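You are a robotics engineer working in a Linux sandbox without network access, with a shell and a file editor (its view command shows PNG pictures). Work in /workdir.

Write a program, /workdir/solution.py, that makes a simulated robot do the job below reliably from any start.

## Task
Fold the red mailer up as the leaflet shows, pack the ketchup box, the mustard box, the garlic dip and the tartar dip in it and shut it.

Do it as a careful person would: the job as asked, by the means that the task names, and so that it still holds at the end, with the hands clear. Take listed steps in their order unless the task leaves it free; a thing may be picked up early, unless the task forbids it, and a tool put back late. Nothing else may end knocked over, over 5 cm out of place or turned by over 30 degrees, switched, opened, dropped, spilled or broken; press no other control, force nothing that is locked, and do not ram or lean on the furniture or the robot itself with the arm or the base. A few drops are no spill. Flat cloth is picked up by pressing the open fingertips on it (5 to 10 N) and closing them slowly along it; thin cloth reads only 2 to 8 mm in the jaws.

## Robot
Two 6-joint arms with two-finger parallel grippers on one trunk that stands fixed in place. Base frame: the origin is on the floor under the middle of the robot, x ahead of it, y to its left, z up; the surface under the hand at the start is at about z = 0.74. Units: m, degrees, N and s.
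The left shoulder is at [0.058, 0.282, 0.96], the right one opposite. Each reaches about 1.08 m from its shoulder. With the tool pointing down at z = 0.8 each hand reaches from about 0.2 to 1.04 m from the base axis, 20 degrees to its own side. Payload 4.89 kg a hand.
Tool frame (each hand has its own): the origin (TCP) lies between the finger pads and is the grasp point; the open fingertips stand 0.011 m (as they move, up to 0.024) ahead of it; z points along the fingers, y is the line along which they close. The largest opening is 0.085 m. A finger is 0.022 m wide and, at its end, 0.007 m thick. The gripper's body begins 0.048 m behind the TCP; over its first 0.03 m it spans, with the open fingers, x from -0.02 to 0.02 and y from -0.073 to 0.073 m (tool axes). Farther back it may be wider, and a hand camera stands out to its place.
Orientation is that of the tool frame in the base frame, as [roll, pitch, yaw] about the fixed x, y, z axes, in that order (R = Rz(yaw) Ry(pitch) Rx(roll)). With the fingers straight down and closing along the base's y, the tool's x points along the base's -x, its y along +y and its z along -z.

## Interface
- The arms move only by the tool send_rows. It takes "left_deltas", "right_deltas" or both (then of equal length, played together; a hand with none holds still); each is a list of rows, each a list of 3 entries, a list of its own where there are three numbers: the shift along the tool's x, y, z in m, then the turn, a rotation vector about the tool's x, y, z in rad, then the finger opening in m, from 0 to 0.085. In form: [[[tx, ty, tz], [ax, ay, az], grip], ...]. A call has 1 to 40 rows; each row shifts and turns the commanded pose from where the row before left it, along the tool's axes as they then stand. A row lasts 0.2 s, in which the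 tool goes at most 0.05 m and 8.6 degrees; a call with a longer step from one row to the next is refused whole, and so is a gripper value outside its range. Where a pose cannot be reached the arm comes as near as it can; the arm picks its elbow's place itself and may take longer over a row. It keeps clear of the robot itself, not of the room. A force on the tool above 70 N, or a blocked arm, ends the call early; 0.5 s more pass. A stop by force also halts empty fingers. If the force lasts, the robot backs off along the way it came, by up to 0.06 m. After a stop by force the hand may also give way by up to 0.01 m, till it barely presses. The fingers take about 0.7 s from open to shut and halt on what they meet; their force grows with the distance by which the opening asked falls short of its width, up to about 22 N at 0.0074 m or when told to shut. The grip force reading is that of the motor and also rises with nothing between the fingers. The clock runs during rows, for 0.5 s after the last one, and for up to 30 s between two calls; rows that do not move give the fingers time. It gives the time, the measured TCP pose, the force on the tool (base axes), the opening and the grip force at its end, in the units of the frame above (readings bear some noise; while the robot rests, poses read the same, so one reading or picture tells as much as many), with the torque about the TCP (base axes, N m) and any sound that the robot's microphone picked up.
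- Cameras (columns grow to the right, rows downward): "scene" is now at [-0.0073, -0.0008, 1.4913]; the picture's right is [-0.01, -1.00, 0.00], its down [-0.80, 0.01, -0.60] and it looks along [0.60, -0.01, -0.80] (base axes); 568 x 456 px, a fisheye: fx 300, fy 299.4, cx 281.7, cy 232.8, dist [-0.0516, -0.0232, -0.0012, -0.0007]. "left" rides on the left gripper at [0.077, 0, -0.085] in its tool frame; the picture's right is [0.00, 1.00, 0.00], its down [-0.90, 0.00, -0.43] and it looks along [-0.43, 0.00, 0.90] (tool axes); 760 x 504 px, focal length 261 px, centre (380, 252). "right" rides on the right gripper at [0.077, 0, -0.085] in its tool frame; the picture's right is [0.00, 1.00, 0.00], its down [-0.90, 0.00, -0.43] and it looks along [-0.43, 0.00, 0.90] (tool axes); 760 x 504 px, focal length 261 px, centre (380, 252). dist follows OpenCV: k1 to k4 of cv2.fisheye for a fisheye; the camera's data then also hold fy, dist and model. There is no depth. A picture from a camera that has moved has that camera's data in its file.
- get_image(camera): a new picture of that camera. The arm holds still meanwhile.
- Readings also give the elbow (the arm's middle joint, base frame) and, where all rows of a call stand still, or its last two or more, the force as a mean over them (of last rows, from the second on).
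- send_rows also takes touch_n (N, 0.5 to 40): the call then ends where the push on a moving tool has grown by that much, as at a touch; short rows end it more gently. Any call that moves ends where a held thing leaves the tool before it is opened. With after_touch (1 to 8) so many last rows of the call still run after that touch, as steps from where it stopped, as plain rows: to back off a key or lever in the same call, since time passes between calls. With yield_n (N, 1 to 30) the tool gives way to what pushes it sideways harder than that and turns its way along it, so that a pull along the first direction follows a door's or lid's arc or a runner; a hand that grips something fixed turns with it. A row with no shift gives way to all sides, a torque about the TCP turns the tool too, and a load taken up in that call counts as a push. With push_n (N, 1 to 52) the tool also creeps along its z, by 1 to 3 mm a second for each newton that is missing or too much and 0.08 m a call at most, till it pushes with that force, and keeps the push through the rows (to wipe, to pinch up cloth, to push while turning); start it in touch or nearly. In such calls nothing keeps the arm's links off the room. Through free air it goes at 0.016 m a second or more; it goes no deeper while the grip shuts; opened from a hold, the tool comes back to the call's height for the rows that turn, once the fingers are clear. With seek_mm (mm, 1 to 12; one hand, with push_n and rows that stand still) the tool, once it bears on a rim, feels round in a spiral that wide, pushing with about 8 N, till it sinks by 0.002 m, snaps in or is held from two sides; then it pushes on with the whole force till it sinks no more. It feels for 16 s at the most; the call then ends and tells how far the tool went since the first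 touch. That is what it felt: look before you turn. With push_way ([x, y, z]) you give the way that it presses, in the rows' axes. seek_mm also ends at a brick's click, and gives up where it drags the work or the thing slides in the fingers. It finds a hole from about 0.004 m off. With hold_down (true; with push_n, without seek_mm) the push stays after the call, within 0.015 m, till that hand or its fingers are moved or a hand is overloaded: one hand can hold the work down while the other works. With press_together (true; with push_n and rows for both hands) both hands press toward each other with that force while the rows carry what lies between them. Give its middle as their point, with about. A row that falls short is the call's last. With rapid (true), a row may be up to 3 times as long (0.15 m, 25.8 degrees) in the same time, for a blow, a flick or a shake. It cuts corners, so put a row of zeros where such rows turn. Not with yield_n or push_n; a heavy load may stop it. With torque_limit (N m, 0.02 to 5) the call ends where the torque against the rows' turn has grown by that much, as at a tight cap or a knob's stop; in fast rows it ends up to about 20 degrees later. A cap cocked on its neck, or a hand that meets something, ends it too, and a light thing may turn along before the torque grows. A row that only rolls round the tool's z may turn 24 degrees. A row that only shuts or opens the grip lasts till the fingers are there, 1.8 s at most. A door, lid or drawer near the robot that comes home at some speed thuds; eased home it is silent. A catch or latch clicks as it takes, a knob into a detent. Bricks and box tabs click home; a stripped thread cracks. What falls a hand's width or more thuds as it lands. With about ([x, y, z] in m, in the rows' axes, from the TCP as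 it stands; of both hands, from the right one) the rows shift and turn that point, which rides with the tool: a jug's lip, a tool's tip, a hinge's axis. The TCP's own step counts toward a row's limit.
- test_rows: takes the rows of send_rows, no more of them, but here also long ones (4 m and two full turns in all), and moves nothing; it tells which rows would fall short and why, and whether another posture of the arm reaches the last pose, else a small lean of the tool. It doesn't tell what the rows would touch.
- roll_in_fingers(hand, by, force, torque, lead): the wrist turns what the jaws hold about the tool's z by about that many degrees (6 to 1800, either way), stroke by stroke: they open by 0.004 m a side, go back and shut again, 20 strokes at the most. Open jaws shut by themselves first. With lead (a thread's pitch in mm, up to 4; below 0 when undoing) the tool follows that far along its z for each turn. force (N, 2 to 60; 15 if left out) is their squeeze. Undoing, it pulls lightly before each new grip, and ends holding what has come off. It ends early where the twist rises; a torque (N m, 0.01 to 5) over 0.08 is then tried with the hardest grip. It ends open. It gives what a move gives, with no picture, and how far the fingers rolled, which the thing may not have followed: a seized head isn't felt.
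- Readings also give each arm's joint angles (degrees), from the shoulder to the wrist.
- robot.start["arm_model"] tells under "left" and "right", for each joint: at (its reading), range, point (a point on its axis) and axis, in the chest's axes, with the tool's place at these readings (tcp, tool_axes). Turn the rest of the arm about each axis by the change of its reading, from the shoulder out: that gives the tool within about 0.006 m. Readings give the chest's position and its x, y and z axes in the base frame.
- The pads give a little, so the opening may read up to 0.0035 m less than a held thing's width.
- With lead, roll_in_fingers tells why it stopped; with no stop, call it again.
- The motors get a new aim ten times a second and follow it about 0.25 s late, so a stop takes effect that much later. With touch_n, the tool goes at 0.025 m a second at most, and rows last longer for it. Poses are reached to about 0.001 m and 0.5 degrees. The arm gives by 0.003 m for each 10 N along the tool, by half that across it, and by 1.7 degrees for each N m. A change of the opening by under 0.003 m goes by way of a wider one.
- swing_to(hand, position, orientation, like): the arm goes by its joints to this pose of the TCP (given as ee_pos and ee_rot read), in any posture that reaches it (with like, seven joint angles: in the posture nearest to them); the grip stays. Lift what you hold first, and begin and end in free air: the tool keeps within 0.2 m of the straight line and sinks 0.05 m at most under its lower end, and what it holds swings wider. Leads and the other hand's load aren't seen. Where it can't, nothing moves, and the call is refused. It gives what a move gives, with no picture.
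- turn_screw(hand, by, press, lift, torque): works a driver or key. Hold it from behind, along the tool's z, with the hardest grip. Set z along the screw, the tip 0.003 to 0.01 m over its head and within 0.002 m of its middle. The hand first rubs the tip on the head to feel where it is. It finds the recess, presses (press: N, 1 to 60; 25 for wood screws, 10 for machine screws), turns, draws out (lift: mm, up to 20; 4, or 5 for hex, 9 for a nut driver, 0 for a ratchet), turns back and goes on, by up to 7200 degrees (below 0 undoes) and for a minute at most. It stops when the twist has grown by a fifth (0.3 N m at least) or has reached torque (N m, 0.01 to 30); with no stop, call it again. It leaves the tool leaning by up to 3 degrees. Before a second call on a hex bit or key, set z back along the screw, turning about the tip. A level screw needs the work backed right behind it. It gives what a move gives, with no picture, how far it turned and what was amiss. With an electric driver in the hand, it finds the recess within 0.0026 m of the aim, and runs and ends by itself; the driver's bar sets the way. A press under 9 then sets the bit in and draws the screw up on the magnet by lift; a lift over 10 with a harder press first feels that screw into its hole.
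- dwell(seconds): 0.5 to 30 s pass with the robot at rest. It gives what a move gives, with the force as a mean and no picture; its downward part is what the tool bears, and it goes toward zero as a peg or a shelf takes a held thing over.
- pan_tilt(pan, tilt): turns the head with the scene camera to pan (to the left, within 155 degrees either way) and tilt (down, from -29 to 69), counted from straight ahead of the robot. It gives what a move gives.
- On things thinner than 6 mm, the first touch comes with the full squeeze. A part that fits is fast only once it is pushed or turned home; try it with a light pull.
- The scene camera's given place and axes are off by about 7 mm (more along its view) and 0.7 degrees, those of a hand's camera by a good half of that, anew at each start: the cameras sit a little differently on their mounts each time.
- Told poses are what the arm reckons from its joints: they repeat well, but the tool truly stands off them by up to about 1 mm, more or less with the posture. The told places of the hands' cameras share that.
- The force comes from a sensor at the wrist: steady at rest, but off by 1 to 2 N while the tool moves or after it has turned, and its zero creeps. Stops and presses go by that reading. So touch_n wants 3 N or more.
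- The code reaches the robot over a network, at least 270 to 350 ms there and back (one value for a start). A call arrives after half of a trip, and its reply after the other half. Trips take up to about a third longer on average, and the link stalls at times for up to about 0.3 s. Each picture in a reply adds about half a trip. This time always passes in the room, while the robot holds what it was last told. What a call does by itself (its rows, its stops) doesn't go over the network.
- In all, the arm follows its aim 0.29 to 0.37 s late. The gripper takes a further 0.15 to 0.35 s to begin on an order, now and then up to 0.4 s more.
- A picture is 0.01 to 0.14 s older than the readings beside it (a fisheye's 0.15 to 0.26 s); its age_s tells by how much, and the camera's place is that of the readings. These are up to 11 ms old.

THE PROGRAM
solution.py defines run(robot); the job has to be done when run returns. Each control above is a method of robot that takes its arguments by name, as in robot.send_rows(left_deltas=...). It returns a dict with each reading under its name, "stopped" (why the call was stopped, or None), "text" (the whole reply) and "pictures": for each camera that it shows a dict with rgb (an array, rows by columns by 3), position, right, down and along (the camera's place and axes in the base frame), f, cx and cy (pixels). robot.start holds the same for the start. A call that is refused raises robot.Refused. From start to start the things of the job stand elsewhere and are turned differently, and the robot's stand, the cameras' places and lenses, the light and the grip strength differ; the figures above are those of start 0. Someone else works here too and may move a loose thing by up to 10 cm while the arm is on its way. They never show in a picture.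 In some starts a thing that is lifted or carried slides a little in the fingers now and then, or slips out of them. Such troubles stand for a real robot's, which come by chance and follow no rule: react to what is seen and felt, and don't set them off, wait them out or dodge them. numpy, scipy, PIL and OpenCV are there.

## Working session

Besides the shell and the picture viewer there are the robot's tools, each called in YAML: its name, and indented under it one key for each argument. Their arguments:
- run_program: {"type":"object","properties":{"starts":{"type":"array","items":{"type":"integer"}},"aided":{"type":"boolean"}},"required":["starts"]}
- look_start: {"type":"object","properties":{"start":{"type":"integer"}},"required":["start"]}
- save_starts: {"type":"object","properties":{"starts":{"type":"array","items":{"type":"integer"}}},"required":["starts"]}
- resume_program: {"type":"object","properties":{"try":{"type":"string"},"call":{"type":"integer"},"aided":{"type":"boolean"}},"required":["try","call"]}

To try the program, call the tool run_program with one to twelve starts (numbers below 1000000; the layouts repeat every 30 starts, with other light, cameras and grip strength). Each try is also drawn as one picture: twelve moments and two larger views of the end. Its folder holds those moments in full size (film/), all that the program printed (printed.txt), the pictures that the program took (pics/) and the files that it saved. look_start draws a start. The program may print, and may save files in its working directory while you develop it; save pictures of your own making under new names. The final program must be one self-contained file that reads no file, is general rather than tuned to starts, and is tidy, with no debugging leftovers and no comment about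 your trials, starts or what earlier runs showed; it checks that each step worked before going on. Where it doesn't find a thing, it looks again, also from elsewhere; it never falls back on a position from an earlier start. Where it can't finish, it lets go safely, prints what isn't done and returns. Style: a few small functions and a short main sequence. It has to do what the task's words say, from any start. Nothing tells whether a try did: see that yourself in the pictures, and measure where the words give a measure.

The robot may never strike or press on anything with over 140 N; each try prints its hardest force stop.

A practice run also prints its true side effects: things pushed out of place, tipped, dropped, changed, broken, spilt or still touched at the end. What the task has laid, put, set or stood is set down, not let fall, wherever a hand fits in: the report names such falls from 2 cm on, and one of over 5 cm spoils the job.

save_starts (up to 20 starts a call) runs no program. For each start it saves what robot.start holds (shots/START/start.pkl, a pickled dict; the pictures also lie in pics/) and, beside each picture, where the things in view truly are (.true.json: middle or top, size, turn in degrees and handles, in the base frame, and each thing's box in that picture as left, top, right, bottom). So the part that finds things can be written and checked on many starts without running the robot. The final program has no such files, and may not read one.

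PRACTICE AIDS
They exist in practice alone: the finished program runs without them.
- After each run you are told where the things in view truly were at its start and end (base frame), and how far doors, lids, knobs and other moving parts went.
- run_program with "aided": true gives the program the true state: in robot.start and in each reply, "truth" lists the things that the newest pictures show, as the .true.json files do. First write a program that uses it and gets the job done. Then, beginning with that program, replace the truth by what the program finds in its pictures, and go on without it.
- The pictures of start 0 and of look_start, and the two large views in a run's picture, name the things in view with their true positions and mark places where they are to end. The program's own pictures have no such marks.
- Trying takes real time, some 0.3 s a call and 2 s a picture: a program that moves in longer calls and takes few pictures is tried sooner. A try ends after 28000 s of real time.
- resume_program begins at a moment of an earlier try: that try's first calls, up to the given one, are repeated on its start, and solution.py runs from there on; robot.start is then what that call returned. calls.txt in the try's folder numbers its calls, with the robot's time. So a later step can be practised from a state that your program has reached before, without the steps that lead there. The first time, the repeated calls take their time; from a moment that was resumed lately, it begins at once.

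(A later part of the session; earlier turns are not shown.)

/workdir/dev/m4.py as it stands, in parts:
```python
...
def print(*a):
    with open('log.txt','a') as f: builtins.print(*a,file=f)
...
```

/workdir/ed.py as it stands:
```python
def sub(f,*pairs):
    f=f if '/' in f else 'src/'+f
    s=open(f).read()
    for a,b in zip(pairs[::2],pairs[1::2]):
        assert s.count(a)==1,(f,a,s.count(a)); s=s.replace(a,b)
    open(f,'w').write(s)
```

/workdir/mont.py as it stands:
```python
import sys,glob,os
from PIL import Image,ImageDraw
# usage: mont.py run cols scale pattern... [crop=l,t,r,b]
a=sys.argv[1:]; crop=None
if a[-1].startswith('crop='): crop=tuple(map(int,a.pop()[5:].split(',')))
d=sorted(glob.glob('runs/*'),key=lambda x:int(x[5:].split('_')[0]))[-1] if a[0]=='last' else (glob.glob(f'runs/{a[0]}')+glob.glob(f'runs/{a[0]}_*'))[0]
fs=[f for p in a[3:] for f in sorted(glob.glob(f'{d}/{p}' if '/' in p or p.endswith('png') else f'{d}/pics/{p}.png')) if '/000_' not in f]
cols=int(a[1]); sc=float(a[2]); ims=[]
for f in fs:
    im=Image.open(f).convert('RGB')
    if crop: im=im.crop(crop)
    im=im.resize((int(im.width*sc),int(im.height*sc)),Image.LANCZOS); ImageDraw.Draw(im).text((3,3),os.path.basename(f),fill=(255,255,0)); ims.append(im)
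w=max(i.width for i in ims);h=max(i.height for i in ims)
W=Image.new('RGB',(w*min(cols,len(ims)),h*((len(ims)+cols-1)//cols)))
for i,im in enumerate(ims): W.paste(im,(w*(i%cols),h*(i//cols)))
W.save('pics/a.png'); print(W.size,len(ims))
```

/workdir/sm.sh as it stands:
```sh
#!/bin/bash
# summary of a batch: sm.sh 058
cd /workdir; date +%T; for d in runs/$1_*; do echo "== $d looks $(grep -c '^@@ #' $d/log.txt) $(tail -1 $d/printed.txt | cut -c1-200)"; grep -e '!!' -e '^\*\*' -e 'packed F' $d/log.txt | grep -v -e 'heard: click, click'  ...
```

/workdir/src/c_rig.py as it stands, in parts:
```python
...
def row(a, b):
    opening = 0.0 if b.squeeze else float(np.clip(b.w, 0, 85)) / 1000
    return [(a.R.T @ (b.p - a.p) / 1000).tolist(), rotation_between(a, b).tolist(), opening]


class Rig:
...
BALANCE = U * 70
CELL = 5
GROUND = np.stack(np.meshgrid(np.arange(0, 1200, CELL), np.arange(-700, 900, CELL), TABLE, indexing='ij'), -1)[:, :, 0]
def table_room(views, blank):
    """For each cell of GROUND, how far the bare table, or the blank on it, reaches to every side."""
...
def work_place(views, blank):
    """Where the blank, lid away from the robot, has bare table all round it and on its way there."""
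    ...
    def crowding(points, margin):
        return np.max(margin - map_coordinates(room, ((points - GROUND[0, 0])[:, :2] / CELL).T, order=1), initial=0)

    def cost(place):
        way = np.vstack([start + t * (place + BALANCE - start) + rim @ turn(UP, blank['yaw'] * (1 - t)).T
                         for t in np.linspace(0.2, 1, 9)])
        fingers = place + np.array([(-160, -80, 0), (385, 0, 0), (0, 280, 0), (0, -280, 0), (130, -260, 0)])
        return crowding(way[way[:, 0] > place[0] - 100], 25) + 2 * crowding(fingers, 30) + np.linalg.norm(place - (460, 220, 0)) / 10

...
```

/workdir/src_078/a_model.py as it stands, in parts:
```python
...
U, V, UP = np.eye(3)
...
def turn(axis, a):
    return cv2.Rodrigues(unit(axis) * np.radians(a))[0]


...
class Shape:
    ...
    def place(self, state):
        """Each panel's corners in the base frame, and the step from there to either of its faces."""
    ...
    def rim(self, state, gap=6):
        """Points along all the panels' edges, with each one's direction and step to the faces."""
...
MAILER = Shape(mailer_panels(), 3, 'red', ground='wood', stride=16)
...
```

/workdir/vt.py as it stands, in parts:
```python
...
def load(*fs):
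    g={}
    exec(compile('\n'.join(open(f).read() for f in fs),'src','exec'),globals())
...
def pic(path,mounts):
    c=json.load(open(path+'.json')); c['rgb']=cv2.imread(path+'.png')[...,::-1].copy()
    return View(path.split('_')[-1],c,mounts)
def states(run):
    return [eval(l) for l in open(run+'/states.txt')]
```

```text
truly, at the start (base frame, m): red mailer middle [0.514, 0.23, 0.741], turned -112.0 degrees; ketchup box middle [0.689, -0.248, 0.758], turned -68.0 degrees; red mailer inside top [0.518, 0.228, 0.743], turned -112.0 degrees; mustard box middle [0.607, -0.27, 0.758], turned -68.0 degrees; garlic dip middle [0.641, -0.122, 0.758], turned -158.0 degrees; tartar dip middle [0.563, -0.153, 0.758], turned -158.0 degrees; sampler tray middle [0.628, -0.203, 0.748], turned -158.0 degrees; red mailer back wall middle [0.608, 0.192, 0.741], turned to -0.0 degrees (shut 90.0, open 0.0); teal t-shirt middle [0.562, -0.569, 0.784], its own corners (two of the hem, then the upper outer ends) [[0.573, -0.638, 0.741], [0.569, -0.428, 0.749], [0.623, -0.515, 0.741], [0.612, -0.554, 0.741]], the middle of its top edge [0.634, -0.499, 0.741], 14% lying open; red mailer left outer wall middle [0.567, 0.362, 0.741], turned to 0.0 degrees (shut 90.0, open 0.0); red mailer left back ear middle [0.657, 0.318, 0.741], turned to 0.0 degrees (shut 90.0, open 0.0); red mailer front wall middle [0.421, 0.267, 0.741], turned to 0.0 degrees (shut 90.0, open 0.0); red mailer left wall top middle [0.581, 0.398, 0.741], turned to 0.0 degrees (shut 90.0, open 0.0); mailer leaflet middle [0.899, -0.199, 0.873], turned -83.0 degrees; red mailer lid middle [0.7, 0.155, 0.741], turned to 0.0 degrees (shut 90.0, open 0.0); red mailer left front ear middle [0.472, 0.392, 0.741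], turned to -0.0 degrees (shut 90.0, open 0.0)
truly, at the end (base frame, m): red mailer middle [0.603, 0.239, 0.741], turned -92.0 degrees; red mailer right wall top middle [0.6, 0.133, 0.811], turned to 86.7 degrees (shut 90.0, open 0.0); red mailer left wall top middle [0.606, 0.344, 0.811], turned to 87.9 degrees (shut 90.0, open 0.0); red mailer right front ear middle [0.56, 0.135, 0.777], turned to 89.5 degrees (shut 90.0, open 0.0); red mailer left front ear middle [0.566, 0.345, 0.777], turned to 89.5 degrees (shut 90.0, open 0.0); red mailer right lid wing middle [0.607, 0.141, 0.784], turned to 89.1 degrees (shut 90.0, open 0.0); red mailer right outer wall middle [0.6, 0.13, 0.776], turned to 89.6 degrees (shut 90.0, open 0.0); red mailer left lid wing middle [0.613, 0.336, 0.784], turned to 89.1 degrees (shut 90.0, open 0.0); red mailer left outer wall middle [0.606, 0.347, 0.776], turned to 89.6 degrees (shut 90.0, open 0.0); red mailer right inner wall middle [0.6, 0.137, 0.777], turned to 92.7 degrees (shut 90.0, open 0.0); red mailer left inner wall middle [0.606, 0.34, 0.777], turned to 91.5 degrees (shut 90.0, open 0.0); red mailer lid middle [0.611, 0.238, 0.81], turned to 95.9 degrees (shut 90.0, open 0.0); red mailer tuck flap middle [0.542, 0.24, 0.778], turned to 82.8 degrees (shut 90.0, open 0.0); red mailer front wall middle [0.533, 0.241, 0.776], turned to 84.8 degrees (shut 90.0, open 0.0); red mailer back wall middle [0.672, 0.237, 0.776], turned to 84.7 degrees (shut 90.0, open 0.0); sampler tray middle [0.628, -0.203, 0.748], turned -158.0 degrees
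truly, parts that move: red mailer back wall turns from 90 (shut) to 0 (open) degrees: -0 at the start, -0 to 149.8 on the way, 84.7 at the end; red mailer left outer wall turns from 90 (shut) to 0 (open) degrees: 0 at the start, -0.1 to 90.3 on the way, 89.6 at the end; red mailer left back ear turns from 90 (shut) to 0 (open) degrees: 0 at the start, -33.7 to 158.3 on the way, 89.5 at the end; red mailer front wall turns from 90 (shut) to 0 (open) degrees: 0 at the start, 0 to 161.1 on the way, 84.8 at the end; red mailer left wall top turns from 90 (shut) to 0 (open) degrees: 0 at the start, -2.3 to 94.9 on the way, 87.9 at the end; red mailer lid turns from 90 (shut) to 0 (open) degrees: 0 at the start, -38.4 to 95.9 on the way, 95.9 at the end; red mailer left front ear turns from 90 (shut) to 0 (open) degrees: -0 at the start, -76.6 to 161.8 on the way, 89.5 at the end; red mailer right back ear turns from 90 (shut) to 0 (open) degrees: 0 at the start, -26.6 to 156.3 on the way, 89.5 at the end
The mailer is folded, packed and shut.

start 76: the program ran to its end; ended at 800 s after 367 calls; force stops 0; side effects: none; picture: runs/084_start76/film.png
truly, at the start (base frame, m): red mailer middle [0.495, 0.179, 0.741], turned -63.0 degrees; ketchup box middle [0.544, -0.246, 0.758], turned 0.0 degrees; red mailer inside top [0.498, 0.181, 0.743], turned -63.0 degrees; mustard box middle [0.533, -0.331, 0.758], turned 0.0 degrees; garlic dip middle [0.409, -0.243, 0.758], turned -90.0 degrees; tartar dip middle [0.408, -0.327, 0.758], turned -90.0 degrees; red mailer right outer wall middle [0.559, 0.052, 0.741], turned to 0.0 degrees (shut 90.0, open 0.0); teal t-shirt middle [0.561, -0.569, 0.784], its own corners (two of the hem, then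 the upper outer ends) [[0.573, -0.638, 0.741], [0.569, -0.428, 0.749], [0.622, -0.515, 0.741], [0.612, -0.554, 0.741]], the middle of its top edge [0.634, -0.499, 0.741], 14% lying open; red mailer right wall top middle [0.576, 0.018, 0.741], turned to 0.0 degrees (shut 90.0, open 0.0); red mailer right back ear middle [0.644, 0.104, 0.741], turned to 0.0 degrees (shut 90.0, open 0.0); red mailer right inner wall middle [0.593, -0.015, 0.741], turned to 0.0 degrees (shut 90.0, open 0.0); red mailer right front ear middle [0.466, 0.014, 0.741], turned to -0.0 degrees (shut 90.0, open 0.0); red mailer back wall middle [0.585, 0.225, 0.741], turned to -0.0 degrees (shut 90.0, open 0.0); mailer leaflet middle [0.822, -0.204, 0.873], turned -77.0 degrees; red mailer front wall middle [0.405, 0.134, 0.741], turned to 0.0 degrees (shut 90.0, open 0.0); red mailer right lid wing middle [0.73, 0.16, 0.741], turned to 0.0 degrees (shut 90.0, open 0.0)
truly, at the end (base frame, m): red mailer middle [0.607, 0.271, 0.741], turned -92.0 degrees; red mailer left wall top middle [0.61, 0.377, 0.811], turned to 87.0 degrees (shut 90.0, open 0.0); red mailer right wall top middle [0.603, 0.166, 0.811], turned to 88.6 degrees (shut 90.0, open 0.0); red mailer left front ear middle [0.571, 0.378, 0.777], turned to 89.5 degrees (shut 90.0, open 0.0); red mailer right front ear middle [0.564, 0.168, 0.777], turned to 89.5 degrees (shut 90.0, open 0.0); red mailer left outer wall middle [0.611, 0.38, 0.776], turned to 89.6 degrees (shut 90.0, open 0.0); red mailer left lid wing middle [0.618, 0.369, 0.783], turned to 89.1 degrees (shut 90.0, open 0.0); red mailer right outer wall middle [0.603, 0.163, 0.776], turned to 89.6 degrees (shut 90.0, open 0.0); red mailer right lid wing middle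 [0.611, 0.174, 0.783], turned to 89.1 degrees (shut 90.0, open 0.0); red mailer left inner wall middle [0.61, 0.373, 0.777], turned to 92.4 degrees (shut 90.0, open 0.0); red mailer right inner wall middle [0.603, 0.17, 0.777], turned to 90.8 degrees (shut 90.0, open 0.0); red mailer lid middle [0.615, 0.271, 0.809], turned to 96.5 degrees (shut 90.0, open 0.0); red mailer tuck flap middle [0.547, 0.273, 0.777], turned to 82.3 degrees (shut 90.0, open 0.0); red mailer front wall middle [0.537, 0.274, 0.776], turned to 85.0 degrees (shut 90.0, open 0.0); red mailer back wall middle [0.677, 0.269, 0.776], turned to 84.7 degrees (shut 90.0, open 0.0); mailer leaflet middle [0.822, -0.204, 0.873], turned -77.0 degrees
truly, parts that move: red mailer right outer wall turns from 90 (shut) to 0 (open) degrees: 0 at the start, -0.1 to 90.4 on the way, 89.6 at the end; red mailer right wall top turns from 90 (shut) to 0 (open) degrees: 0 at the start, -2.5 to 89.3 on the way, 88.6 at the end; red mailer right back ear turns from 90 (shut) to 0 (open) degrees: 0 at the start, -29.7 to 154.7 on the way, 89.5 at the end; red mailer right inner wall turns from 90 (shut) to 0 (open) degrees: 0 at the start, 0 to 107.4 on the way, 90.8 at the end; red mailer right front ear turns from 90 (shut) to 0 (open) degrees: -0 at the start, -71.3 to 159.2 on the way, 89.5 at the end; red mailer back wall turns from 90 (shut) to 0 (open) degrees: -0 at the start, -0 to 148.8 on the way, 84.7 at the end; red mailer front wall turns from 90 (shut) to 0 (open) degrees: 0 at the start, 0 to 160.8 on the way, 85 at the end; red mailer right lid wing turns from 90 (shut) to 0 (open) degrees: 0 at the start, -0.3 to 93.1 on the way, 89.1 at the end
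The mailer is folded, packed and shut.
```

```bash
cd /workdir && ./sm.sh 084
```

```text
07:07:16
== runs/084_start57 looks 24 The mailer is folded, packed and shut.
** #263 pack FAILED it has been moved
packed False mustard box
== runs/084_start58 looks 25 The mailer is folded, packed and shut.
#100 222s overfold |r[-26,-85,43] w0 F[-1,1,4] !!stopped in row 5 (left hand): the force on the tool passed its limit at 70 N  FW=138 LBE=-25 LFE=-7 M=[509,281,741,4,0] RFE=-7
** #100 fold_front FAILED stopped in row 5 (left hand): the force on the tool passed its limit at 70 N (the readings are from after the stop); the commanded pose is now the measured one
== runs/084_start59 looks 24 The mailer is folded, packed and shut.
#80 177s overfold (l[-4,5,4]) |r[-24,-85,43] w0 F[-2,0,5] !!stopped in row 6 (left hand): the force on the tool passed its limit at 70 N  FW=138 LBE=-24 LFE=-10 M=[566,282,741,3,0] RBE=-24 RFE=-10
** #80 fold_front FAILED stopped in row 6 (left hand): the force on the tool passed its limit at 70 N (the readings are from after the stop); the commanded pose is now the measured one
** #268 pack FAILED it has been moved
packed False mustard box
== runs/084_start64 looks 23 The mailer is folded, packed and shut.
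== runs/084_start65 looks 23 The mailer is folded, packed and shut.
== runs/084_start68 looks 23 The mailer is folded, packed and shut.
== runs/084_start70 looks 23 The mailer is folded, packed and shut.
#80 178s overfold |r[-25,-85,42] w0 F[-1,1,4] !!stopped in row 6 (left hand): the force on the tool passed its limit at 70 N  FW=140 LBE=-20 LFE=-12 M=[495,321,741,4,0] RBE=-20 RFE=-12
** #80 fold_front FAILED stopped in row 6 (left hand): the force on the tool passed its limit at 70 N (the readings are from after the stop); the commanded pose is now the measured one
== runs/084_start73 looks 25 The mailer is folded, packed and shut.
== runs/084_start74 looks 23 The mailer is folded, packed and shut.
== runs/084_start76 looks 23 The mailer is folded, packed and shut.
```

```bash
cd /workdir && cp -r src src_084 && python3 - <<'E'
import glob
for d in sorted(glob.glob('runs/084_*')+glob.glob('runs/078_*')+glob.glob('runs/080_*')+glob.glob('runs/077_*')):
    last=None; out=[]
    for l in open(d+'/states.txt'):
        n,m,_,T=eval(l)
        for k in T:
            if not any(w in k for w in ('leaflet','tray','shirt')): continue
            c=[round(x*1e3) for x in T[k]['centre'][:2]]
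            last=last or {}
            if k in last and max(abs(a-b) for a,b in zip(c,last[k]))>2: out.append((n,k,last[k],c,round(m['x']),round(m['y'])))
            last[k]=c
    if out: print(d,out)
E
grep -n '^@@ #\|calib\|fold_wings\|leave_wing' runs/084_start65/log.txt | cut -c1-130 | sed -n '1,8p;24,44p'; sed -n '/^#73 /,/^#86 /p' runs/084_start59/log.txt | cut -c1-210;  sed -n '/^#73 /,/^#86 /p' runs/084_start74/log.txt | cut -c1-210
```

```text
runs/078_start35 [(15, 'mailer leaflet', [680, -111], [715, -133], 437, 254), (15, 'sampler tray', [376, -129], [382, -159], 437, 254)]
runs/078_start56 [(285, 'mailer leaflet', [744, -151], [804, -140], 488, 276)]
runs/084_start65 [(16, 'mailer leaflet', [680, -110], [715, -127], 439, 262), (16, 'sampler tray', [377, -129], [380, -146], 439, 262)]
runs/084_start70 [(308, 'mailer leaflet', [818, -23], [820, -36], 503, 327)]
3:@@ #6 real16 [430.7,349.4,-23.5]  ag0.98 err[1.7,0.4,-0.5] 
10:@@ #16 real79 [439.0,262.2,-1.5]  ag0.97 err[-1.0,0.2,-0.5] 
11:#17 34s calibrate |l[31,150,199] w85 F[-1,-1,3] |r[30,-150,200] w85 F[1,-1,0] 
12:#20 41s calibrate |l[31,150,199] w85 F[1,2,-3] |r[30,-150,200] w85 F[-1,1,0] 
13:#23 45s calibrate |l[30,150,199] w85 F[0,0,0] |r[30,-150,200] w85 F[0,1,0] 
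28:@@ #41 real195 [439.8,262.8,-0.9] TF51 ag0.96 err[0.8,0.8,0.1] TF+4
42:@@ #56 real323 [439.4,263.6,-0.8] BW79 L-17 TF38 LBE-26 RBE-27 ag0.92 err[0.4,1.6,0.2] 
59:@@ #74 real421 [440.6,264.3,-0.2] FW43 BW79 L-17 TF38 LBE-25 RBE-26 ag0.91 err[-0.4,1.3,-0.2] 
287:#329 668s fold_wings |l[127,155,197] w60 F[0,0,-3] |r[127,-156,197] w60 F[1,-2,-1] 
289:#331 672s fold_wings |l[107,133,151] w3 F[-1,0,-3] |r[107,-133,151] w3 F[1,-1,0] 
290:#332 678s fold_wings |l[107,133,151] w3 F[0,0,-3] |r[107,-133,151] w3 F[1,-1,0] 
291:#333 683s fold_wings |l[22,96,154] w3 F[-2,5,-2] |r[22,-97,154] w3 F[-1,-2,1] L=13 LLW=93 M=[442,272,742,0,0] RLW=91 gar=[472,
292:#334 688s fold_wings |l[-8,96,126] w3 F[-2,7,0] |r[-9,-97,128] w3 F[-5,-4,5] M=[604,271,742,-3,0] gar=[636,305,754,-146,0] ket
293:#335 689s fold_wings |l[-12,96,117] w3 F[-3,9,0] |r[-13,-96,119] w3 F[-5,-5,7] M=[606,271,742,-3,0] gar=[638,306,754,-146,0] m
294:#336 691s leave_wing |l[-12,95,117] w14 F[-2,5,0] (r[-4,-4,6]) LLW=89 ket=[602,208,753,-4,0]
295:#337 693s leave_wing |l[-48,94,133] w14 F[-2,4,0] L=44 LLW=87 gar=[636,307,753,-145,0] ket=[602,208,753,-2,0] mus=[605,247,753
296:#338 696s leave_wing |l[-30,199,201] w0 F[-1,0,0] 
297:#339 698s fold_wings |l[25,19,166] w0 F[-1,0,0] 
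298:#340 700s fold_wings |l[16,20,160] w0 F[-1,-1,0] 
299:#341 701s leave_wing |r[-11,-96,117] w14 F[-3,-1,0] L=41 M=[605,273,741,-2,0] RLW=87
300:#342 703s leave_wing |r[-48,-95,133] w14 F[-2,-2,-1] 
301:#343 706s leave_wing |r[-31,-200,200] w0 F[0,0,0] 
302:#344 708s fold_wings |l[-23,19,107] w0 F[0,-2,2] L=74 LLW=89 RLW=89
303:#345 712s fold_wings |l[18,20,192] w0 F[-1,-1,-1] L=57
305:@@ #348 real1708 [604.0,274.3,-1.4] FW94 BW86 L58 TF38 LFE85 LBE89 LLW88 LOW89 LWT87 LIW93 RFE85 RBE84 RLW88 ROW89 RWT87 RIW93
316:@@ #360 real1772 [606.1,274.9,-1.9] FW94 BW84 L80 TF90 LFE85 LBE89 LLW88 LOW89 LWT87 LIW93 RFE85 RBE84 RLW88 ROW89 RWT87 RIW93
322:@@ #367 real1798 [606.2,275.1,-1.9] FW94 BW84 L95 TF85 LFE85 LBE89 LLW88 LOW89 LWT88 LIW93 RFE85 RBE84 RLW88 ROW89 RWT87 RIW93
```

```bash
cd /workdir && head -10 runs/084_start65/log.txt | cut -c1-200; for s in 59 74; do grep -B5 -A5 'overfold.*|r' runs/084_start$s/log.txt | cut -c1-210; echo; done; python3 mont.py 084_start65 2 1 '00[3-4]_scene' '00[5-6]_right' '01[3-4]_scene' '01[5-6]_right'
```

```text
#1 1s fold_box |l[545,344,310] w85 F[0,0,0] |r[549,-114,332] w85 F[0,0,0] M=[429,349,741,-23,0] gar=[370,-47,758,-144,0] ket=[447,-158,758,-54,0] mus=[372,-200,758,-54,0] tar=[302,-96,758,-144,0]
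#2 2s survey |l[480,330,300] w85 F[-1,0,0] |r[480,-131,300] w85 F[0,0,0] 
@@ #6 real16 [430.7,349.4,-23.5]  ag0.98 err[1.7,0.4,-0.5] 
#7 12s slide_blank |l[-92,190,15] w0 F[1,1,-2] |r[92,-190,16] w0 F[1,0,0] 
   confirm ag0.97 [-0.1,0.1,0.1]
#9 14s slide_blank |l[-83,182,3]z2.7 w0 F[-1,3,3] |r[83,-181,4]z3.8 w0 F[3,-3,6] 
#10 19s slide_blank |l[-95,61,3]z2.7 w0 F[-1,6,3] |r[201,-207,4]z3.6 w0 F[-3,-2,6] M=[440,262,742,-1,0] gar=[376,-64,758,-146,0] ket=[450,-178,758,-56,0] mus=[373,-217,758,-56,0] tar=[307,-111,758,-14
#11 20s slide_blank |l[-106,64,121] w0 F[1,0,-3] |r[213,-213,121] w0 F[0,-1,-1] 
#12 24s survey |l[480,329,300] w85 F[0,0,0] |r[480,-130,299] w85 F[0,0,1] 
@@ #16 real79 [439.0,262.2,-1.5]  ag0.97 err[-1.0,0.2,-0.5] 
#74 165s hold |l[21,-4,19] w0 F[-1,3,-3] 
   confirm ag0.91 [0.2,-0.1,0.0]
#76 168s hold |l[21,-4,5]z4.9 w0 F[-11,-1,38] 
#77 169s hold |l[21,-4,5]z4.9 w0 F[-10,-1,36] 
#78 171s fold_front (l[-10,-2,36]) |r[-150,-86,36] w0 F[-1,0,0] 
#79 175s overfold (l[-9,-1,35]) |r[-39,-86,51] w0 F[-4,0,1] FW=128
#80 177s overfold (l[-4,5,4]) |r[-24,-85,43] w0 F[-2,0,5] !!stopped in row 6 (left hand): the force on the tool passed its limit at 70 N  FW=138 LBE=-24 LFE=-10 M=[566,282,741,3,0] RBE=-24 RFE=-10
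** #80 fold_front FAILED stopped in row 6 (left hand): the force on the tool passed its limit at 70 N (the readings are from after the stop); the commanded pose is now the measured one
#81 178s recover |r[-24,-85,43] w0 F[-2,0,4] 
#82 180s recover |r[-34,-85,88] w0 F[-1,0,0] FW=75 LFE=-3 RFE=-3
#83 181s let_go |r[-33,-85,119] w0 F[-1,0,0] 
#84 182s recover |l[24,-3,5]z5.5 w0 F[-1,3,3] 

#74 163s hold |l[21,-3,18] w0 F[1,-1,3] 
   confirm ag0.89 [0.1,0.2,0.0]
#76 166s hold |l[21,-3,4]z4.4 w0 F[-9,-3,44] 
#77 168s hold |l[21,-3,4]z4.4 w0 F[-9,-3,44] 
#78 171s fold_front (l[-8,-3,42]) |r[-148,-85,34] w0 F[0,0,0] 
#79 174s overfold (l[-8,-4,43]) |r[-37,-85,50] w0 F[-4,0,1] FW=129
#80 177s overfold (l[-2,-2,40]) |r[-14,-85,21] w0 F[-14,-3,17] FW=161 LFE=-77 M=[537,231,741,0,0] RFE=-73
#81 180s overfold (l[-3,-3,41]) |r[-99,-86,46] w0 F[0,1,0] FW=84 LFE=-37 RFE=-35
#82 181s let_go |l[20,-3,114] w0 F[0,-1,2] |r[-99,-85,114] w0 F[-1,0,0] 
#83 184s look |l[-65,172,198] w0 F[-1,-1,0] |r[-64,-170,199] w0 F[0,0,0] 
@@ #85 real455 [535.8,232.1,0.3] FW81 BW79 L-15 TF38 LFE-34 LBE-26 RFE-34 RBE-25 ag0.84 err[-1.2,1.1,0.3] FW-3 L+3 LFE+3
#86 190s hold |r[1,-50,19] w0 F[2,1,4] 
   confirm ag0.81 [-0.1,-0.5,-0.0]

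(1520, 504) 2
```

View /workdir/pics/a.png

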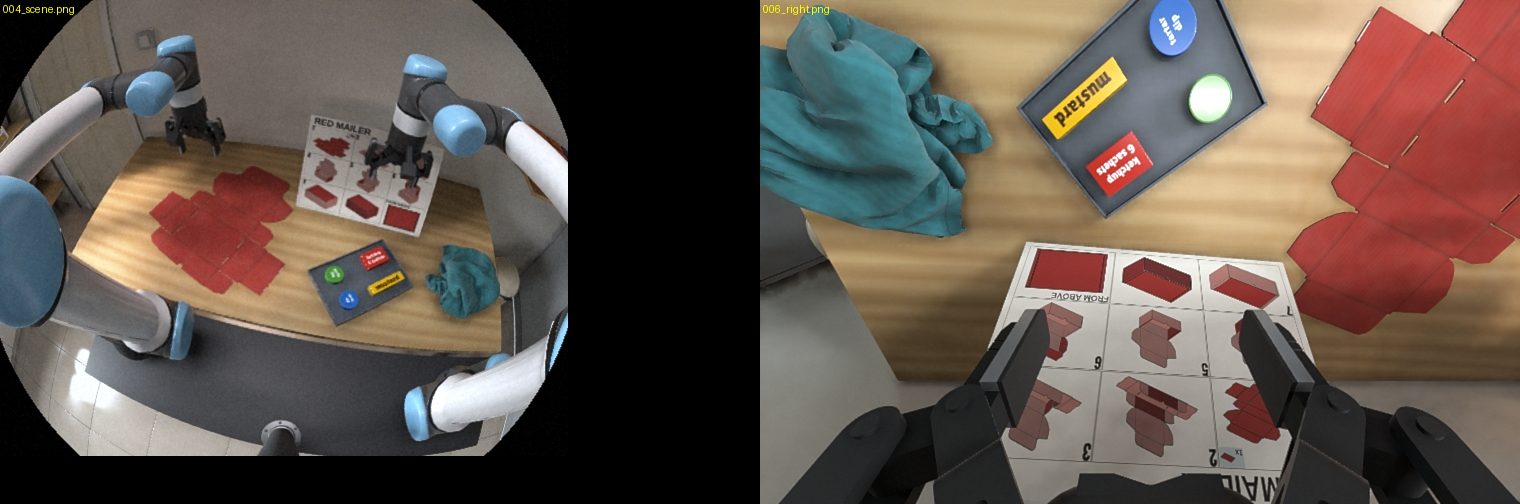

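```bash
cd /workdir && cat > z6.py <<'E'
import vt,glob,sys,cv2,numpy as np
vt.load('src/a_model.py','src/b_see.py','src/c_rig.py'); from vt import *
def first(d):
    n,m,mounts,T=states(d)[0]
    fs=[sorted(f for f in glob.glob(f'{d}/pics/*_{c}.png') if '000_' not in f)[0][:-4] for c in ('scene','left','right')]
    return [pic(f,mounts) for f in fs],m,T
def show(views,m,place):
    room=table_room(views,m)
    im=np.zeros(room.shape+(3,),np.uint8); im[room>0]=(90,90,90); im[room>25]=(170,170,170)
    im=cv2.resize(im,None,fx=2,fy=2,interpolation=0)
    for st,c in ((m,(255,0,0)),({**m,'x':place[0],'y':place[1],'yaw':0},(0,0,255))):
        for p in MAILER.rim(st,8)[0]: q=(p-GROUND[0,0])/CELL*2; cv2.circle(im,(int(q[1]),int(q[0])),0,c)
    return im[::-1,::-1][30:440,30:520]
if __name__=='__main__':
    ims=[]
    for d in sys.argv[1:]:
        views,m,T=first('runs/'+d); p=work_place(views,m); print(d,p); ims.append(show(views,m,p))
    cv2.imwrite('pics/a.png',np.hstack(ims))
E
python3 z6.py 084_start65 078_start35 084_start70
```

```text
084_start65 [450 260   0]
078_start35 [450 250   0]
084_start70 [480 320   0]
```

View /workdir/pics/a.png

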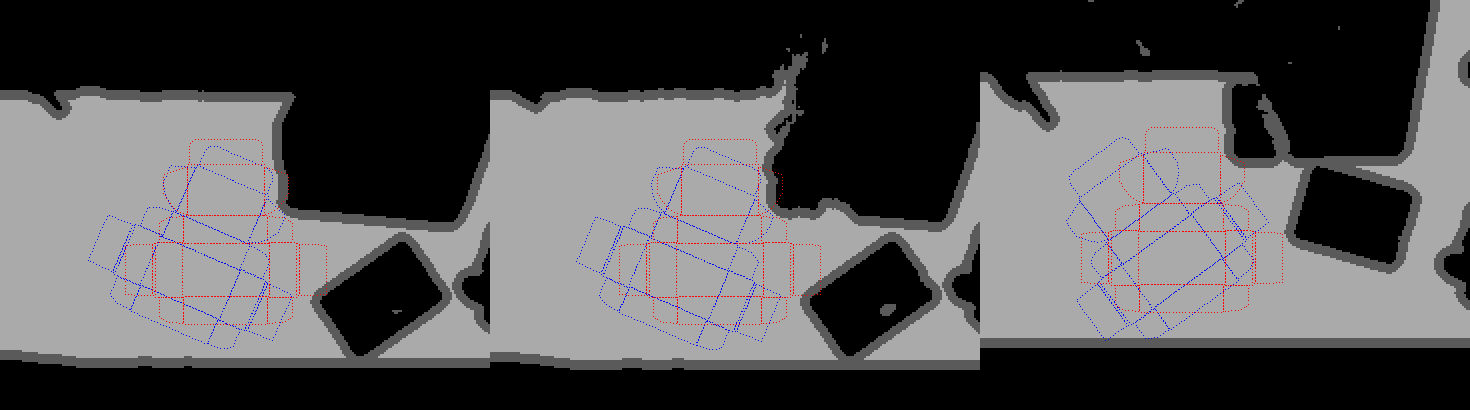

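```bash
cd /workdir && cat > z7.py <<'E'
from z6 import *
views,blank,T=first('runs/'+sys.argv[1]); room=table_room(views,blank)
rim = MAILER.rim({**blank, 'x': 0, 'y': 0, 'yaw': 0}, 25)[0] - BALANCE
start = np.array([blank['x'], blank['y'], 0]) + turn(UP, blank['yaw']) @ BALANCE
R=lambda p:map_coordinates(room, ((p - GROUND[0, 0])[:, :2] / CELL).T, order=1)
for p in ((450,260),(460,280),(470,300),(480,320),(490,330),(450,300),(450,330)):
    place=np.array([*p,0]); row=[]
    for t in np.linspace(0,1,6):
        w=start + t * (place + BALANCE - start) + rim @ turn(UP, blank['yaw'] * (1 - t)).T; w=w[w[:,0]>place[0]-100]; row.append(int(R(w).min()))
    print(p,row,R(place + np.array([(-160, -80, 0), (385, 0, 0), (0, 280, 0), (0, -280, 0), (130, -260, 0)])).round())
print(T['mailer leaflet'],T['sampler tray'])
E
python3 z7.py 084_start65; cat dry.py | head -70
```

```text
(450, 260) [25, 7, 4, 1, 1, 0] [ 86.  57. 239.  37.  14.]
(460, 280) [25, 8, 12, 14, 18, 14] [ 96.  48. 248.  55.   5.]
(470, 300) [25, 11, 19, 26, 30, 32] [105.  38. 258.  75.  -5.]
(480, 320) [25, 14, 27, 37, 42, 50] [115.  29. 267.  96. -14.]
(490, 330) [25, 15, 31, 43, 46, 51] [124.  21. 267. 105. -23.]
(450, 300) [25, 13, 18, 26, 33, 37] [ 86.  57. 239.  60.  19.]
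(450, 330) [25, 18, 30, 43, 56, 66] [ 86.  59. 239.  75.  19.]
{'name': 'mailer leaflet', 'centre': [0.68, -0.11, 0.873], 'size': [0.42, 0.193, 0.265], 'yaw': -95.0, 'tilt': 0, 'foot_top_z': [0.74, 1.005]} {'name': 'sampler tray', 'centre': [0.377, -0.129, 0.748], 'size': [0.18, 0.26, 0.017], 'yaw': -144.0, 'tilt': 0, 'foot_top_z': [0.74, 0.757]}
"""kinematic dry run: dry.py [start] ; warns on reach, limits, arm-arm distance"""
import sys,pickle,json,copy,os,runpy,numpy as np
from scipy.spatial.transform import Rotation as Rot
class Arm:
    def __init__(s,m,chest,q):
        s.m={k:np.array(v,float) for k,v in m.items()}; s.c=np.array(chest); s.q=np.array(q,float)
    def fk(s,q):
        m=s.m; R=np.eye(3); t=s.c.copy(); pts=[]; ax=[]
        for i in range(7):
            pts.append(R@m['point'][i]+t); ax.append(R@m['axis'][i])
            Ri=Rot.from_rotvec(m['axis'][i]*np.radians(q[i]-m['at'][i])).as_matrix()
            t=t+R@(m['point'][i]-Ri@m['point'][i]); R=R@Ri
        return R@m['tcp']+t,R@m['tool_axes'].T,np.array(pts),np.array(ax)
    def ik(s,p,R):
        for _ in range(12):
            p0,R0,pts,ax=s.fk(s.q); e=np.r_[p-p0,0.3*Rot.from_matrix(R@R0.T).as_rotvec()]
            if np.linalg.norm(e)<3e-4: break
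            J=np.c_[np.cross(ax,p0-pts),0.3*ax].T
            s.q=np.clip(s.q+np.degrees(J.T@np.linalg.solve(J@J.T+1e-5*np.eye(6),e)).clip(-15,15),*s.m['range'].T)
        s.pts=pts; s.p=p0; s.R=R0
        return np.linalg.norm(e)
    def balls(s):
        P=s.pts; z=s.R[:,2]; up=P[1]+(P[3]-P[0]); up=P[3]+(P[1]-P[0])*0.95
        w2=s.p-z*0.242
        segs=[(P[1],up,.06),(P[3],P[4],.05),(P[4],P[5],.05),(P[5],w2,.05),(w2,s.p-z*0.09,.045)]
        return np.array([np.r_[a+(b-a)*t,r] for a,b,r in segs for t in np.linspace(0,1,7)]+[np.r_[s.p+s.R@[.077,0,-.085],.025]])
class Robot:
    class Refused(Exception): pass
    def __init__(s,n):
        s.start=pickle.load(open(f'/workdir/shots/{n}/start.pkl','rb')); s.start['truth']=json.load(open(f'/workdir/shots/{n}/pics/000_scene.true.json'))['things']
        s.r=dict(s.start); s.r['text']=''; s.n=0
        s.arm={h:Arm(s.r['arm_model'][h],s.r['chest position'],s.r[h+'_joint angles']) for h in ('left','right')}
        s.pose={h:(np.array(s.r[h+'_ee_pos']),Rot.from_euler('xyz',s.r[h+'_ee_rot'],degrees=True).as_matrix()) for h in s.arm}
        for h in s.arm: s.arm[h].ik(*s.pose[h])
    def out(s,dt):
        s.n+=1; s.r['time_s']+=dt+0.4
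        for h,(p,R) in s.pose.items(): s.r[h+'_ee_pos']=p.tolist(); s.r[h+'_ee_rot']=Rot.from_matrix(R).as_euler('xyz',degrees=True).tolist(); s.r[h+'_joint angles']=s.arm[h].q.round().tolist()
        return dict(s.r)
    def send_rows(s,left_deltas=None,right_deltas=None,**kw):
        rows={h:r for h,r in (('left',left_deltas),('right',right_deltas)) if r}; N=len(next(iter(rows.values()))); warn={}
        assert 1<=N<=40 and all(len(r)==N for r in rows.values()); json.dumps(rows)
        for i in range(N):
            for h,r in rows.items():
                t,a,w=r[i]; assert np.linalg.norm(t)<=0.05 and np.linalg.norm(a)<=np.radians(8.6) and 0<=w<=0.085,r[i]
                p,R=s.pose[h]; s.pose[h]=(p+R@t,R@Rot.from_rotvec(a).as_matrix()); s.r[h+'_width']=w or getattr(s,'held',0.003)
                e=s.arm[h].ik(*s.pose[h])
                if e>0.004:
                    s.w(h[0]+'.reach',-e)
                    if os.environ.get('Q') and not getattr(s,'told',0): s.told=1; print(h,'q',s.arm[h].q.round(),'p',(p*1000).round(),'z',R[:,2].round(2),'x',R[:,0].round(2))
                b=s.arm[h].balls()[7:]; p,R=s.pose[h]
                if (b[7:,0]-b[7:,3]).min()<0.15: s.w(h[0]+'.trunk',(b[7:,0]-b[7:,3]).min()-0.15)
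                b=np.vstack([b,np.r_[p+R@[.077,0,-.085],.025],np.r_[p+R@[0,w/2+.01,-.04],.022],np.r_[p+R@[0,-w/2-.01,-.04],.022],np.r_[p,.02]])
                d=s.wall-(b[:,0]+b[:,3]).max()
                if d<0.03: s.w(h[0]+'.wall',d)
                if s.leaf:
                    q=(b[:,:3]-[*s.leaf['centre'][:2],.74])@Rot.from_euler('z',s.leaf['yaw']+90,degrees=True).as_matrix()
                    face=np.maximum((abs(q[:,0])-.0965)*.94+q[:,2]*.342,q[:,2]-.265)
                    d=(np.hypot(np.maximum(face,0),np.maximum(abs(q[:,1])-.21,0))-b[:,3]).min()
                    if d<0.03: s.w(h[0]+'.leaf',d)
            A,B=s.arm['left'].balls(),s.arm['right'].balls()
            d=(np.linalg.norm(A[:,None,:3]-B[None,:,:3],axis=2)-A[:,None,3]-B[None,:,3]).min()
            if d<0.02: s.w('arms',d)
            for h,X,Y in (('l',A,B),('r',B,A)):
                d=(np.linalg.norm(X[:,:3]-Y[0,:3],axis=1)-X[:,3]).min()-.088
                if d<0.03: s.w(h+'.shoulder',d)
        return s.out(N*0.2+0.5)
    def w(s,k,v):
        f=sys._getframe(); names=[]
        while f: names.append(f.f_code.co_name); f=f.f_back
        nm=names[names.index('step')-1] if 'step' in names else names[names.index('run')-1]
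```

```bash
cd /workdir && ls runs/084_start65/pics | grep png | head -14 | tr '\n' ' '; python3 mont.py 084_start65 2 1.6 '00[7-9]_scene' '01[0-9]_scene' crop=100,40,500,330; cat dry4.py; for p in 450,260 460,280 470,300 480,320 450,300; do python3 dry4.py $p; done 2>&1 | cut -c1-300
```

```text
000_left.png 000_right.png 000_scene.png 004_scene.png 005_left.png 006_right.png 009_scene.png 017_scene.png 018_left.png 019_right.png 022_left.png 023_right.png 026_left.png 027_right.png (1280, 464) 2
"""dry run of fold+shut chain at given places, no vision: dry4.py x,y ..."""
import sys,os,json,glob,numpy as np,dry
D=f'/tmp/dry4{sys.argv[1]}'; os.makedirs(D,exist_ok=True); os.chdir(D)
src=''.join(open(f).read() for f in sorted(glob.glob('/workdir/src/*.py')))
def w(s,k,v):
    f=sys._getframe(); names=[]
    while f: names.append(f.f_code.co_name); f=f.f_back
    nm=names[names.index('persist')-1]
    d=s.warn.setdefault(nm,{}); d[k]=min(d.get(k,999),round(v*1000))
dry.Robot.w=w
for a in sys.argv[1:]:
    x,y=map(float,a.split(',')); G={}; exec(compile(src,'solution.py','exec'),G)
    r=dry.Robot('9'); r.wall=2; r.leaf=None; r.warn={}
    G['read_mailer']=lambda v,s,e:{**s,**e}; G['confirm']=lambda *a:None; G['agreement']=lambda *a:1; G['View']=lambda *a:None
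    def lay_out(rig):
        rig.mailer.update(x=x,y=y,yaw=0); G['look'](rig)
    G['lay_out']=lay_out; G['pack_sauces']=lambda rig:None
    G['run'](r); print(a,' '.join(f'{k}{v}' for k,v in r.warn.items()).replace("'",'').replace(': ',''))
The mailer is folded, packed and shut.
450,260 
The mailer is folded, packed and shut.
460,280 
The mailer is folded, packed and shut.
470,300 
The mailer is folded, packed and shut.
480,320 
The mailer is folded, packed and shut.
450,300 fold_back{r.shoulder24} lift_front{r.shoulder25} fold_front{r.shoulder21} fold_wings{l.trunk-9}
```

View /workdir/pics/a.png

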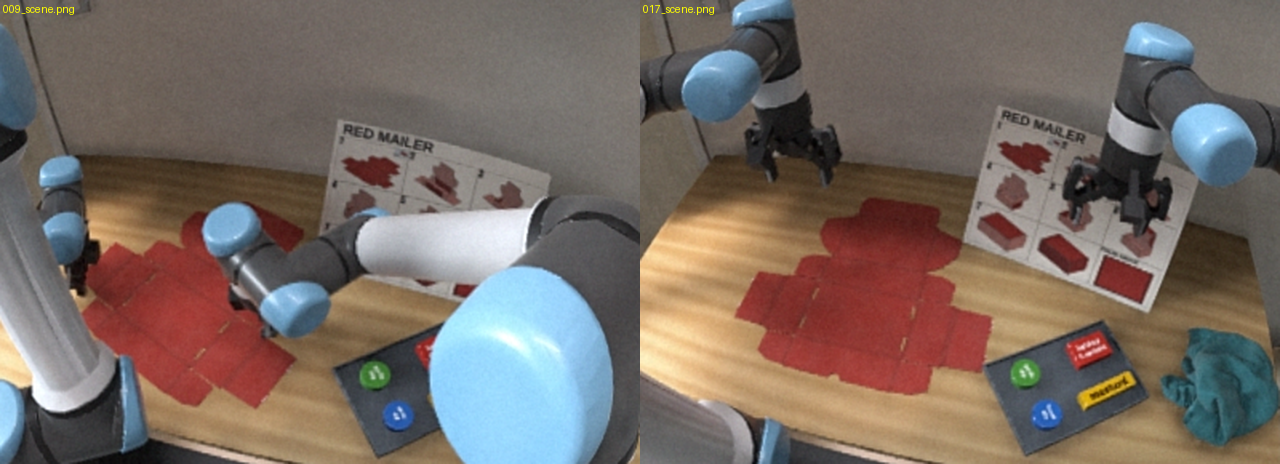

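```bash
cd /workdir && sed "s/r=dry.Robot('9'); r.wall=2; r.leaf=None/r=dry.Robot('9'); r.wall=0.9; r.leaf={'centre':[0.68,-0.11],'yaw':-95}/" dry4.py > dry5.py; for p in 450,260 460,280 470,300 480,320 490,330; do python3 dry5.py $p | tail -1 & done 2>&1 | cut -c1-300; wait; grep -h '^@@ #' runs/084_*/log.txt runs/078_*/log.txt | grep -v 'TF\|FW' | wc -l; for d in runs/084_*; do python3 z6.py ${d#runs/} | tr '\n' ' '; grep -B1 -m1 'calibrate' $d/log.txt | head -1 | cut -c1-50; done
```

```text
470,300 fold_ears{r.leaf-4} fold_wings{r.leaf1} tuck_flap{r.leaf15}
490,330 lift_flap{l.wall19} fold_back{l.wall19} fold_ears{r.leaf-18} fold_wings{r.leaf-3} tuck_flap{r.leaf14}
460,280 fold_ears{r.leaf3} fold_wings{r.leaf9} tuck_flap{r.leaf15}
480,320 lift_flap{l.wall29} fold_back{l.wall29} fold_ears{r.leaf-10} fold_wings{r.leaf-2} tuck_flap{r.leaf14}
450,260 fold_ears{r.leaf11} fold_wings{r.leaf17} tuck_flap{r.leaf0}
50
084_start57 [450 240   0] @@ #16 real76 [437.3,241.1,0.5]  ag0.98 err[-4.7,0
084_start58 [500 280   0] @@ #36 real203 [502.4,279.2,1.6]  ag0.98 err[-1.6,
084_start59 [550 280   0] @@ #16 real92 [560.9,282.9,1.5]  ag0.97 err[-0.1,2
084_start64 [460 220   0] @@ #16 real73 [453.0,222.8,-1.2]  ag0.97 err[-3.0,
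084_start65 [450 260   0] @@ #16 real79 [439.0,262.2,-1.5]  ag0.97 err[-1.0,
084_start68 [460 220   0] @@ #16 real86 [467.3,221.1,2.0]  ag0.97 err[1.3,1.
084_start70 [480 320   0] @@ #16 real71 [489.5,322.8,1.9]  ag0.98 err[-0.5,2
084_start73 [460 220   0] @@ #36 real211 [447.7,221.5,2.0]  ag0.97 err[0.7,2
084_start74 [540 230   0] @@ #16 real73 [532.3,232.9,-1.3]  ag0.96 err[-1.7,
084_start76 [550 270   0] @@ #16 real85 [541.6,267.7,0.7]  ag0.97 err[1.6,-1
```

```bash
cd /workdir && PYTHONPATH=. python3 - <<'E'
from ed import sub
sub('c_rig.py','''        way = np.vstack([start + t * (place + BALANCE - start) + rim @ turn(UP, blank['yaw'] * (1 - t)).T
                         for t in np.linspace(0.2, 1, 9)])
''','''        way = [start + t * (place + BALANCE - start) + rim @ turn(UP, blank['yaw'] * (1 - t)).T for t in np.linspace(0.2, 1, 9)]
        tight = [crowding(points[points[:, 0] > place[0] - 100], 25) for points in way]
''','(130, -260, 0)','(110, -260, 0)',
'''crowding(way[way[:, 0] > place[0] - 100], 25) + 2''','''max(tight) + 3 * np.mean(tight) + 2''')
E
cat > z8.py <<'E'
from z6 import *
import re,json,subprocess
from multiprocessing import Pool
old={}; exec(''.join(open(f'src_084/{f}').read() for f in ('a_model.py','b_see.py','c_rig.py')),old)
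def one(d):
    views,m,T=first(d); out=[]
    for f in (old['work_place'],work_place):
        p=f(views,m)
        rim = MAILER.rim({**m, 'x': 0, 'y': 0, 'yaw': 0}, 6)[0] - BALANCE
        s = np.array([m['x'], m['y'], 0]) + turn(UP, m['yaw']) @ BALANCE
        w=np.vstack([s + t * (p + BALANCE - s) + rim @ turn(UP, m['yaw'] * (1 - t)).T for t in np.linspace(0,1,30)]); c=[]
        for k in ('mailer leaflet','sampler tray'):
            if k not in T: c.append(None); continue
            q=abs((w-np.array(T[k]['centre'])*1e3)@turn(UP,T[k]['yaw']))[:,:2]-np.array(T[k]['size'][:2])*500
            c.append(int((np.linalg.norm(np.maximum(q,0),axis=1)+np.minimum(q.max(1),0)).min()))
        out.append((p[:2].tolist(),c))
    return int(d.split('start')[1])%30,d[5:],out
ds=[d for r in ('070','077','078','080','084') for d in glob.glob(f'runs/{r}_*')]
for n,d,o in sorted(Pool(8).map(one,ds)):
    if o[0]!=o[1] or min(x for x in o[1][1] if x is not None)<25: print(n,d,*o)
E
python3 z8.py
```

```text
4 077_start34 ([460, 220], [4, 50]) ([460, 220], [4, 50])
4 080_start64 ([460, 220], [9, 53]) ([460, 220], [9, 53])
4 084_start64 ([460, 220], [9, 53]) ([460, 220], [9, 53])
5 078_start35 ([450, 250], [-9, -7]) ([470, 300], [11, 34])
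5 084_start65 ([450, 260], [0, -2]) ([470, 300], [6, 34])
7 077_start37 ([480, 250], [33, 15]) ([480, 250], [33, 15])
7 080_start67 ([470, 260], [32, 19]) ([490, 240], [32, 15])
10 084_start70 ([480, 320], [-4, 27]) ([480, 320], [-4, 27])
12 077_start42 ([450, 220], [76, 237]) ([460, 220], [75, 237])
13 070_start13 ([460, 220], [9, 134]) ([460, 220], [9, 134])
13 078_start43 ([460, 220], [9, 133]) ([460, 220], [9, 133])
13 084_start73 ([460, 220], [7, 135]) ([460, 220], [7, 135])
14 084_start74 ([540, 230], [35, 48]) ([540, 240], [35, 49])
16 078_start46 ([550, 270], [None, 122]) ([550, 200], [None, 121])
16 084_start76 ([550, 270], [20, 121]) ([550, 200], [20, 120])
19 077_start49 ([480, 310], [28, 5]) ([480, 310], [28, 5])
22 078_start52 ([450, 260], [24, 37]) ([450, 260], [24, 37])
23 078_start53 ([460, 220], [30, 19]) ([460, 220], [30, 19])
26 078_start56 ([460, 250], [19, 55]) ([460, 250], [19, 55])
27 070_start27 ([450, 240], [28, 134]) ([460, 240], [25, 134])
27 084_start57 ([450, 240], [28, 134]) ([460, 240], [25, 134])
28 080_start58 ([500, 280], [12, 61]) ([500, 280], [12, 61])
28 084_start58 ([500, 280], [13, 61]) ([500, 280], [13, 61])
29 070_start29 ([540, 280], [5, 87]) ([540, 280], [5, 87])
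29 084_start59 ([550, 280], [3, 86]) ([540, 280], [3, 86])
```

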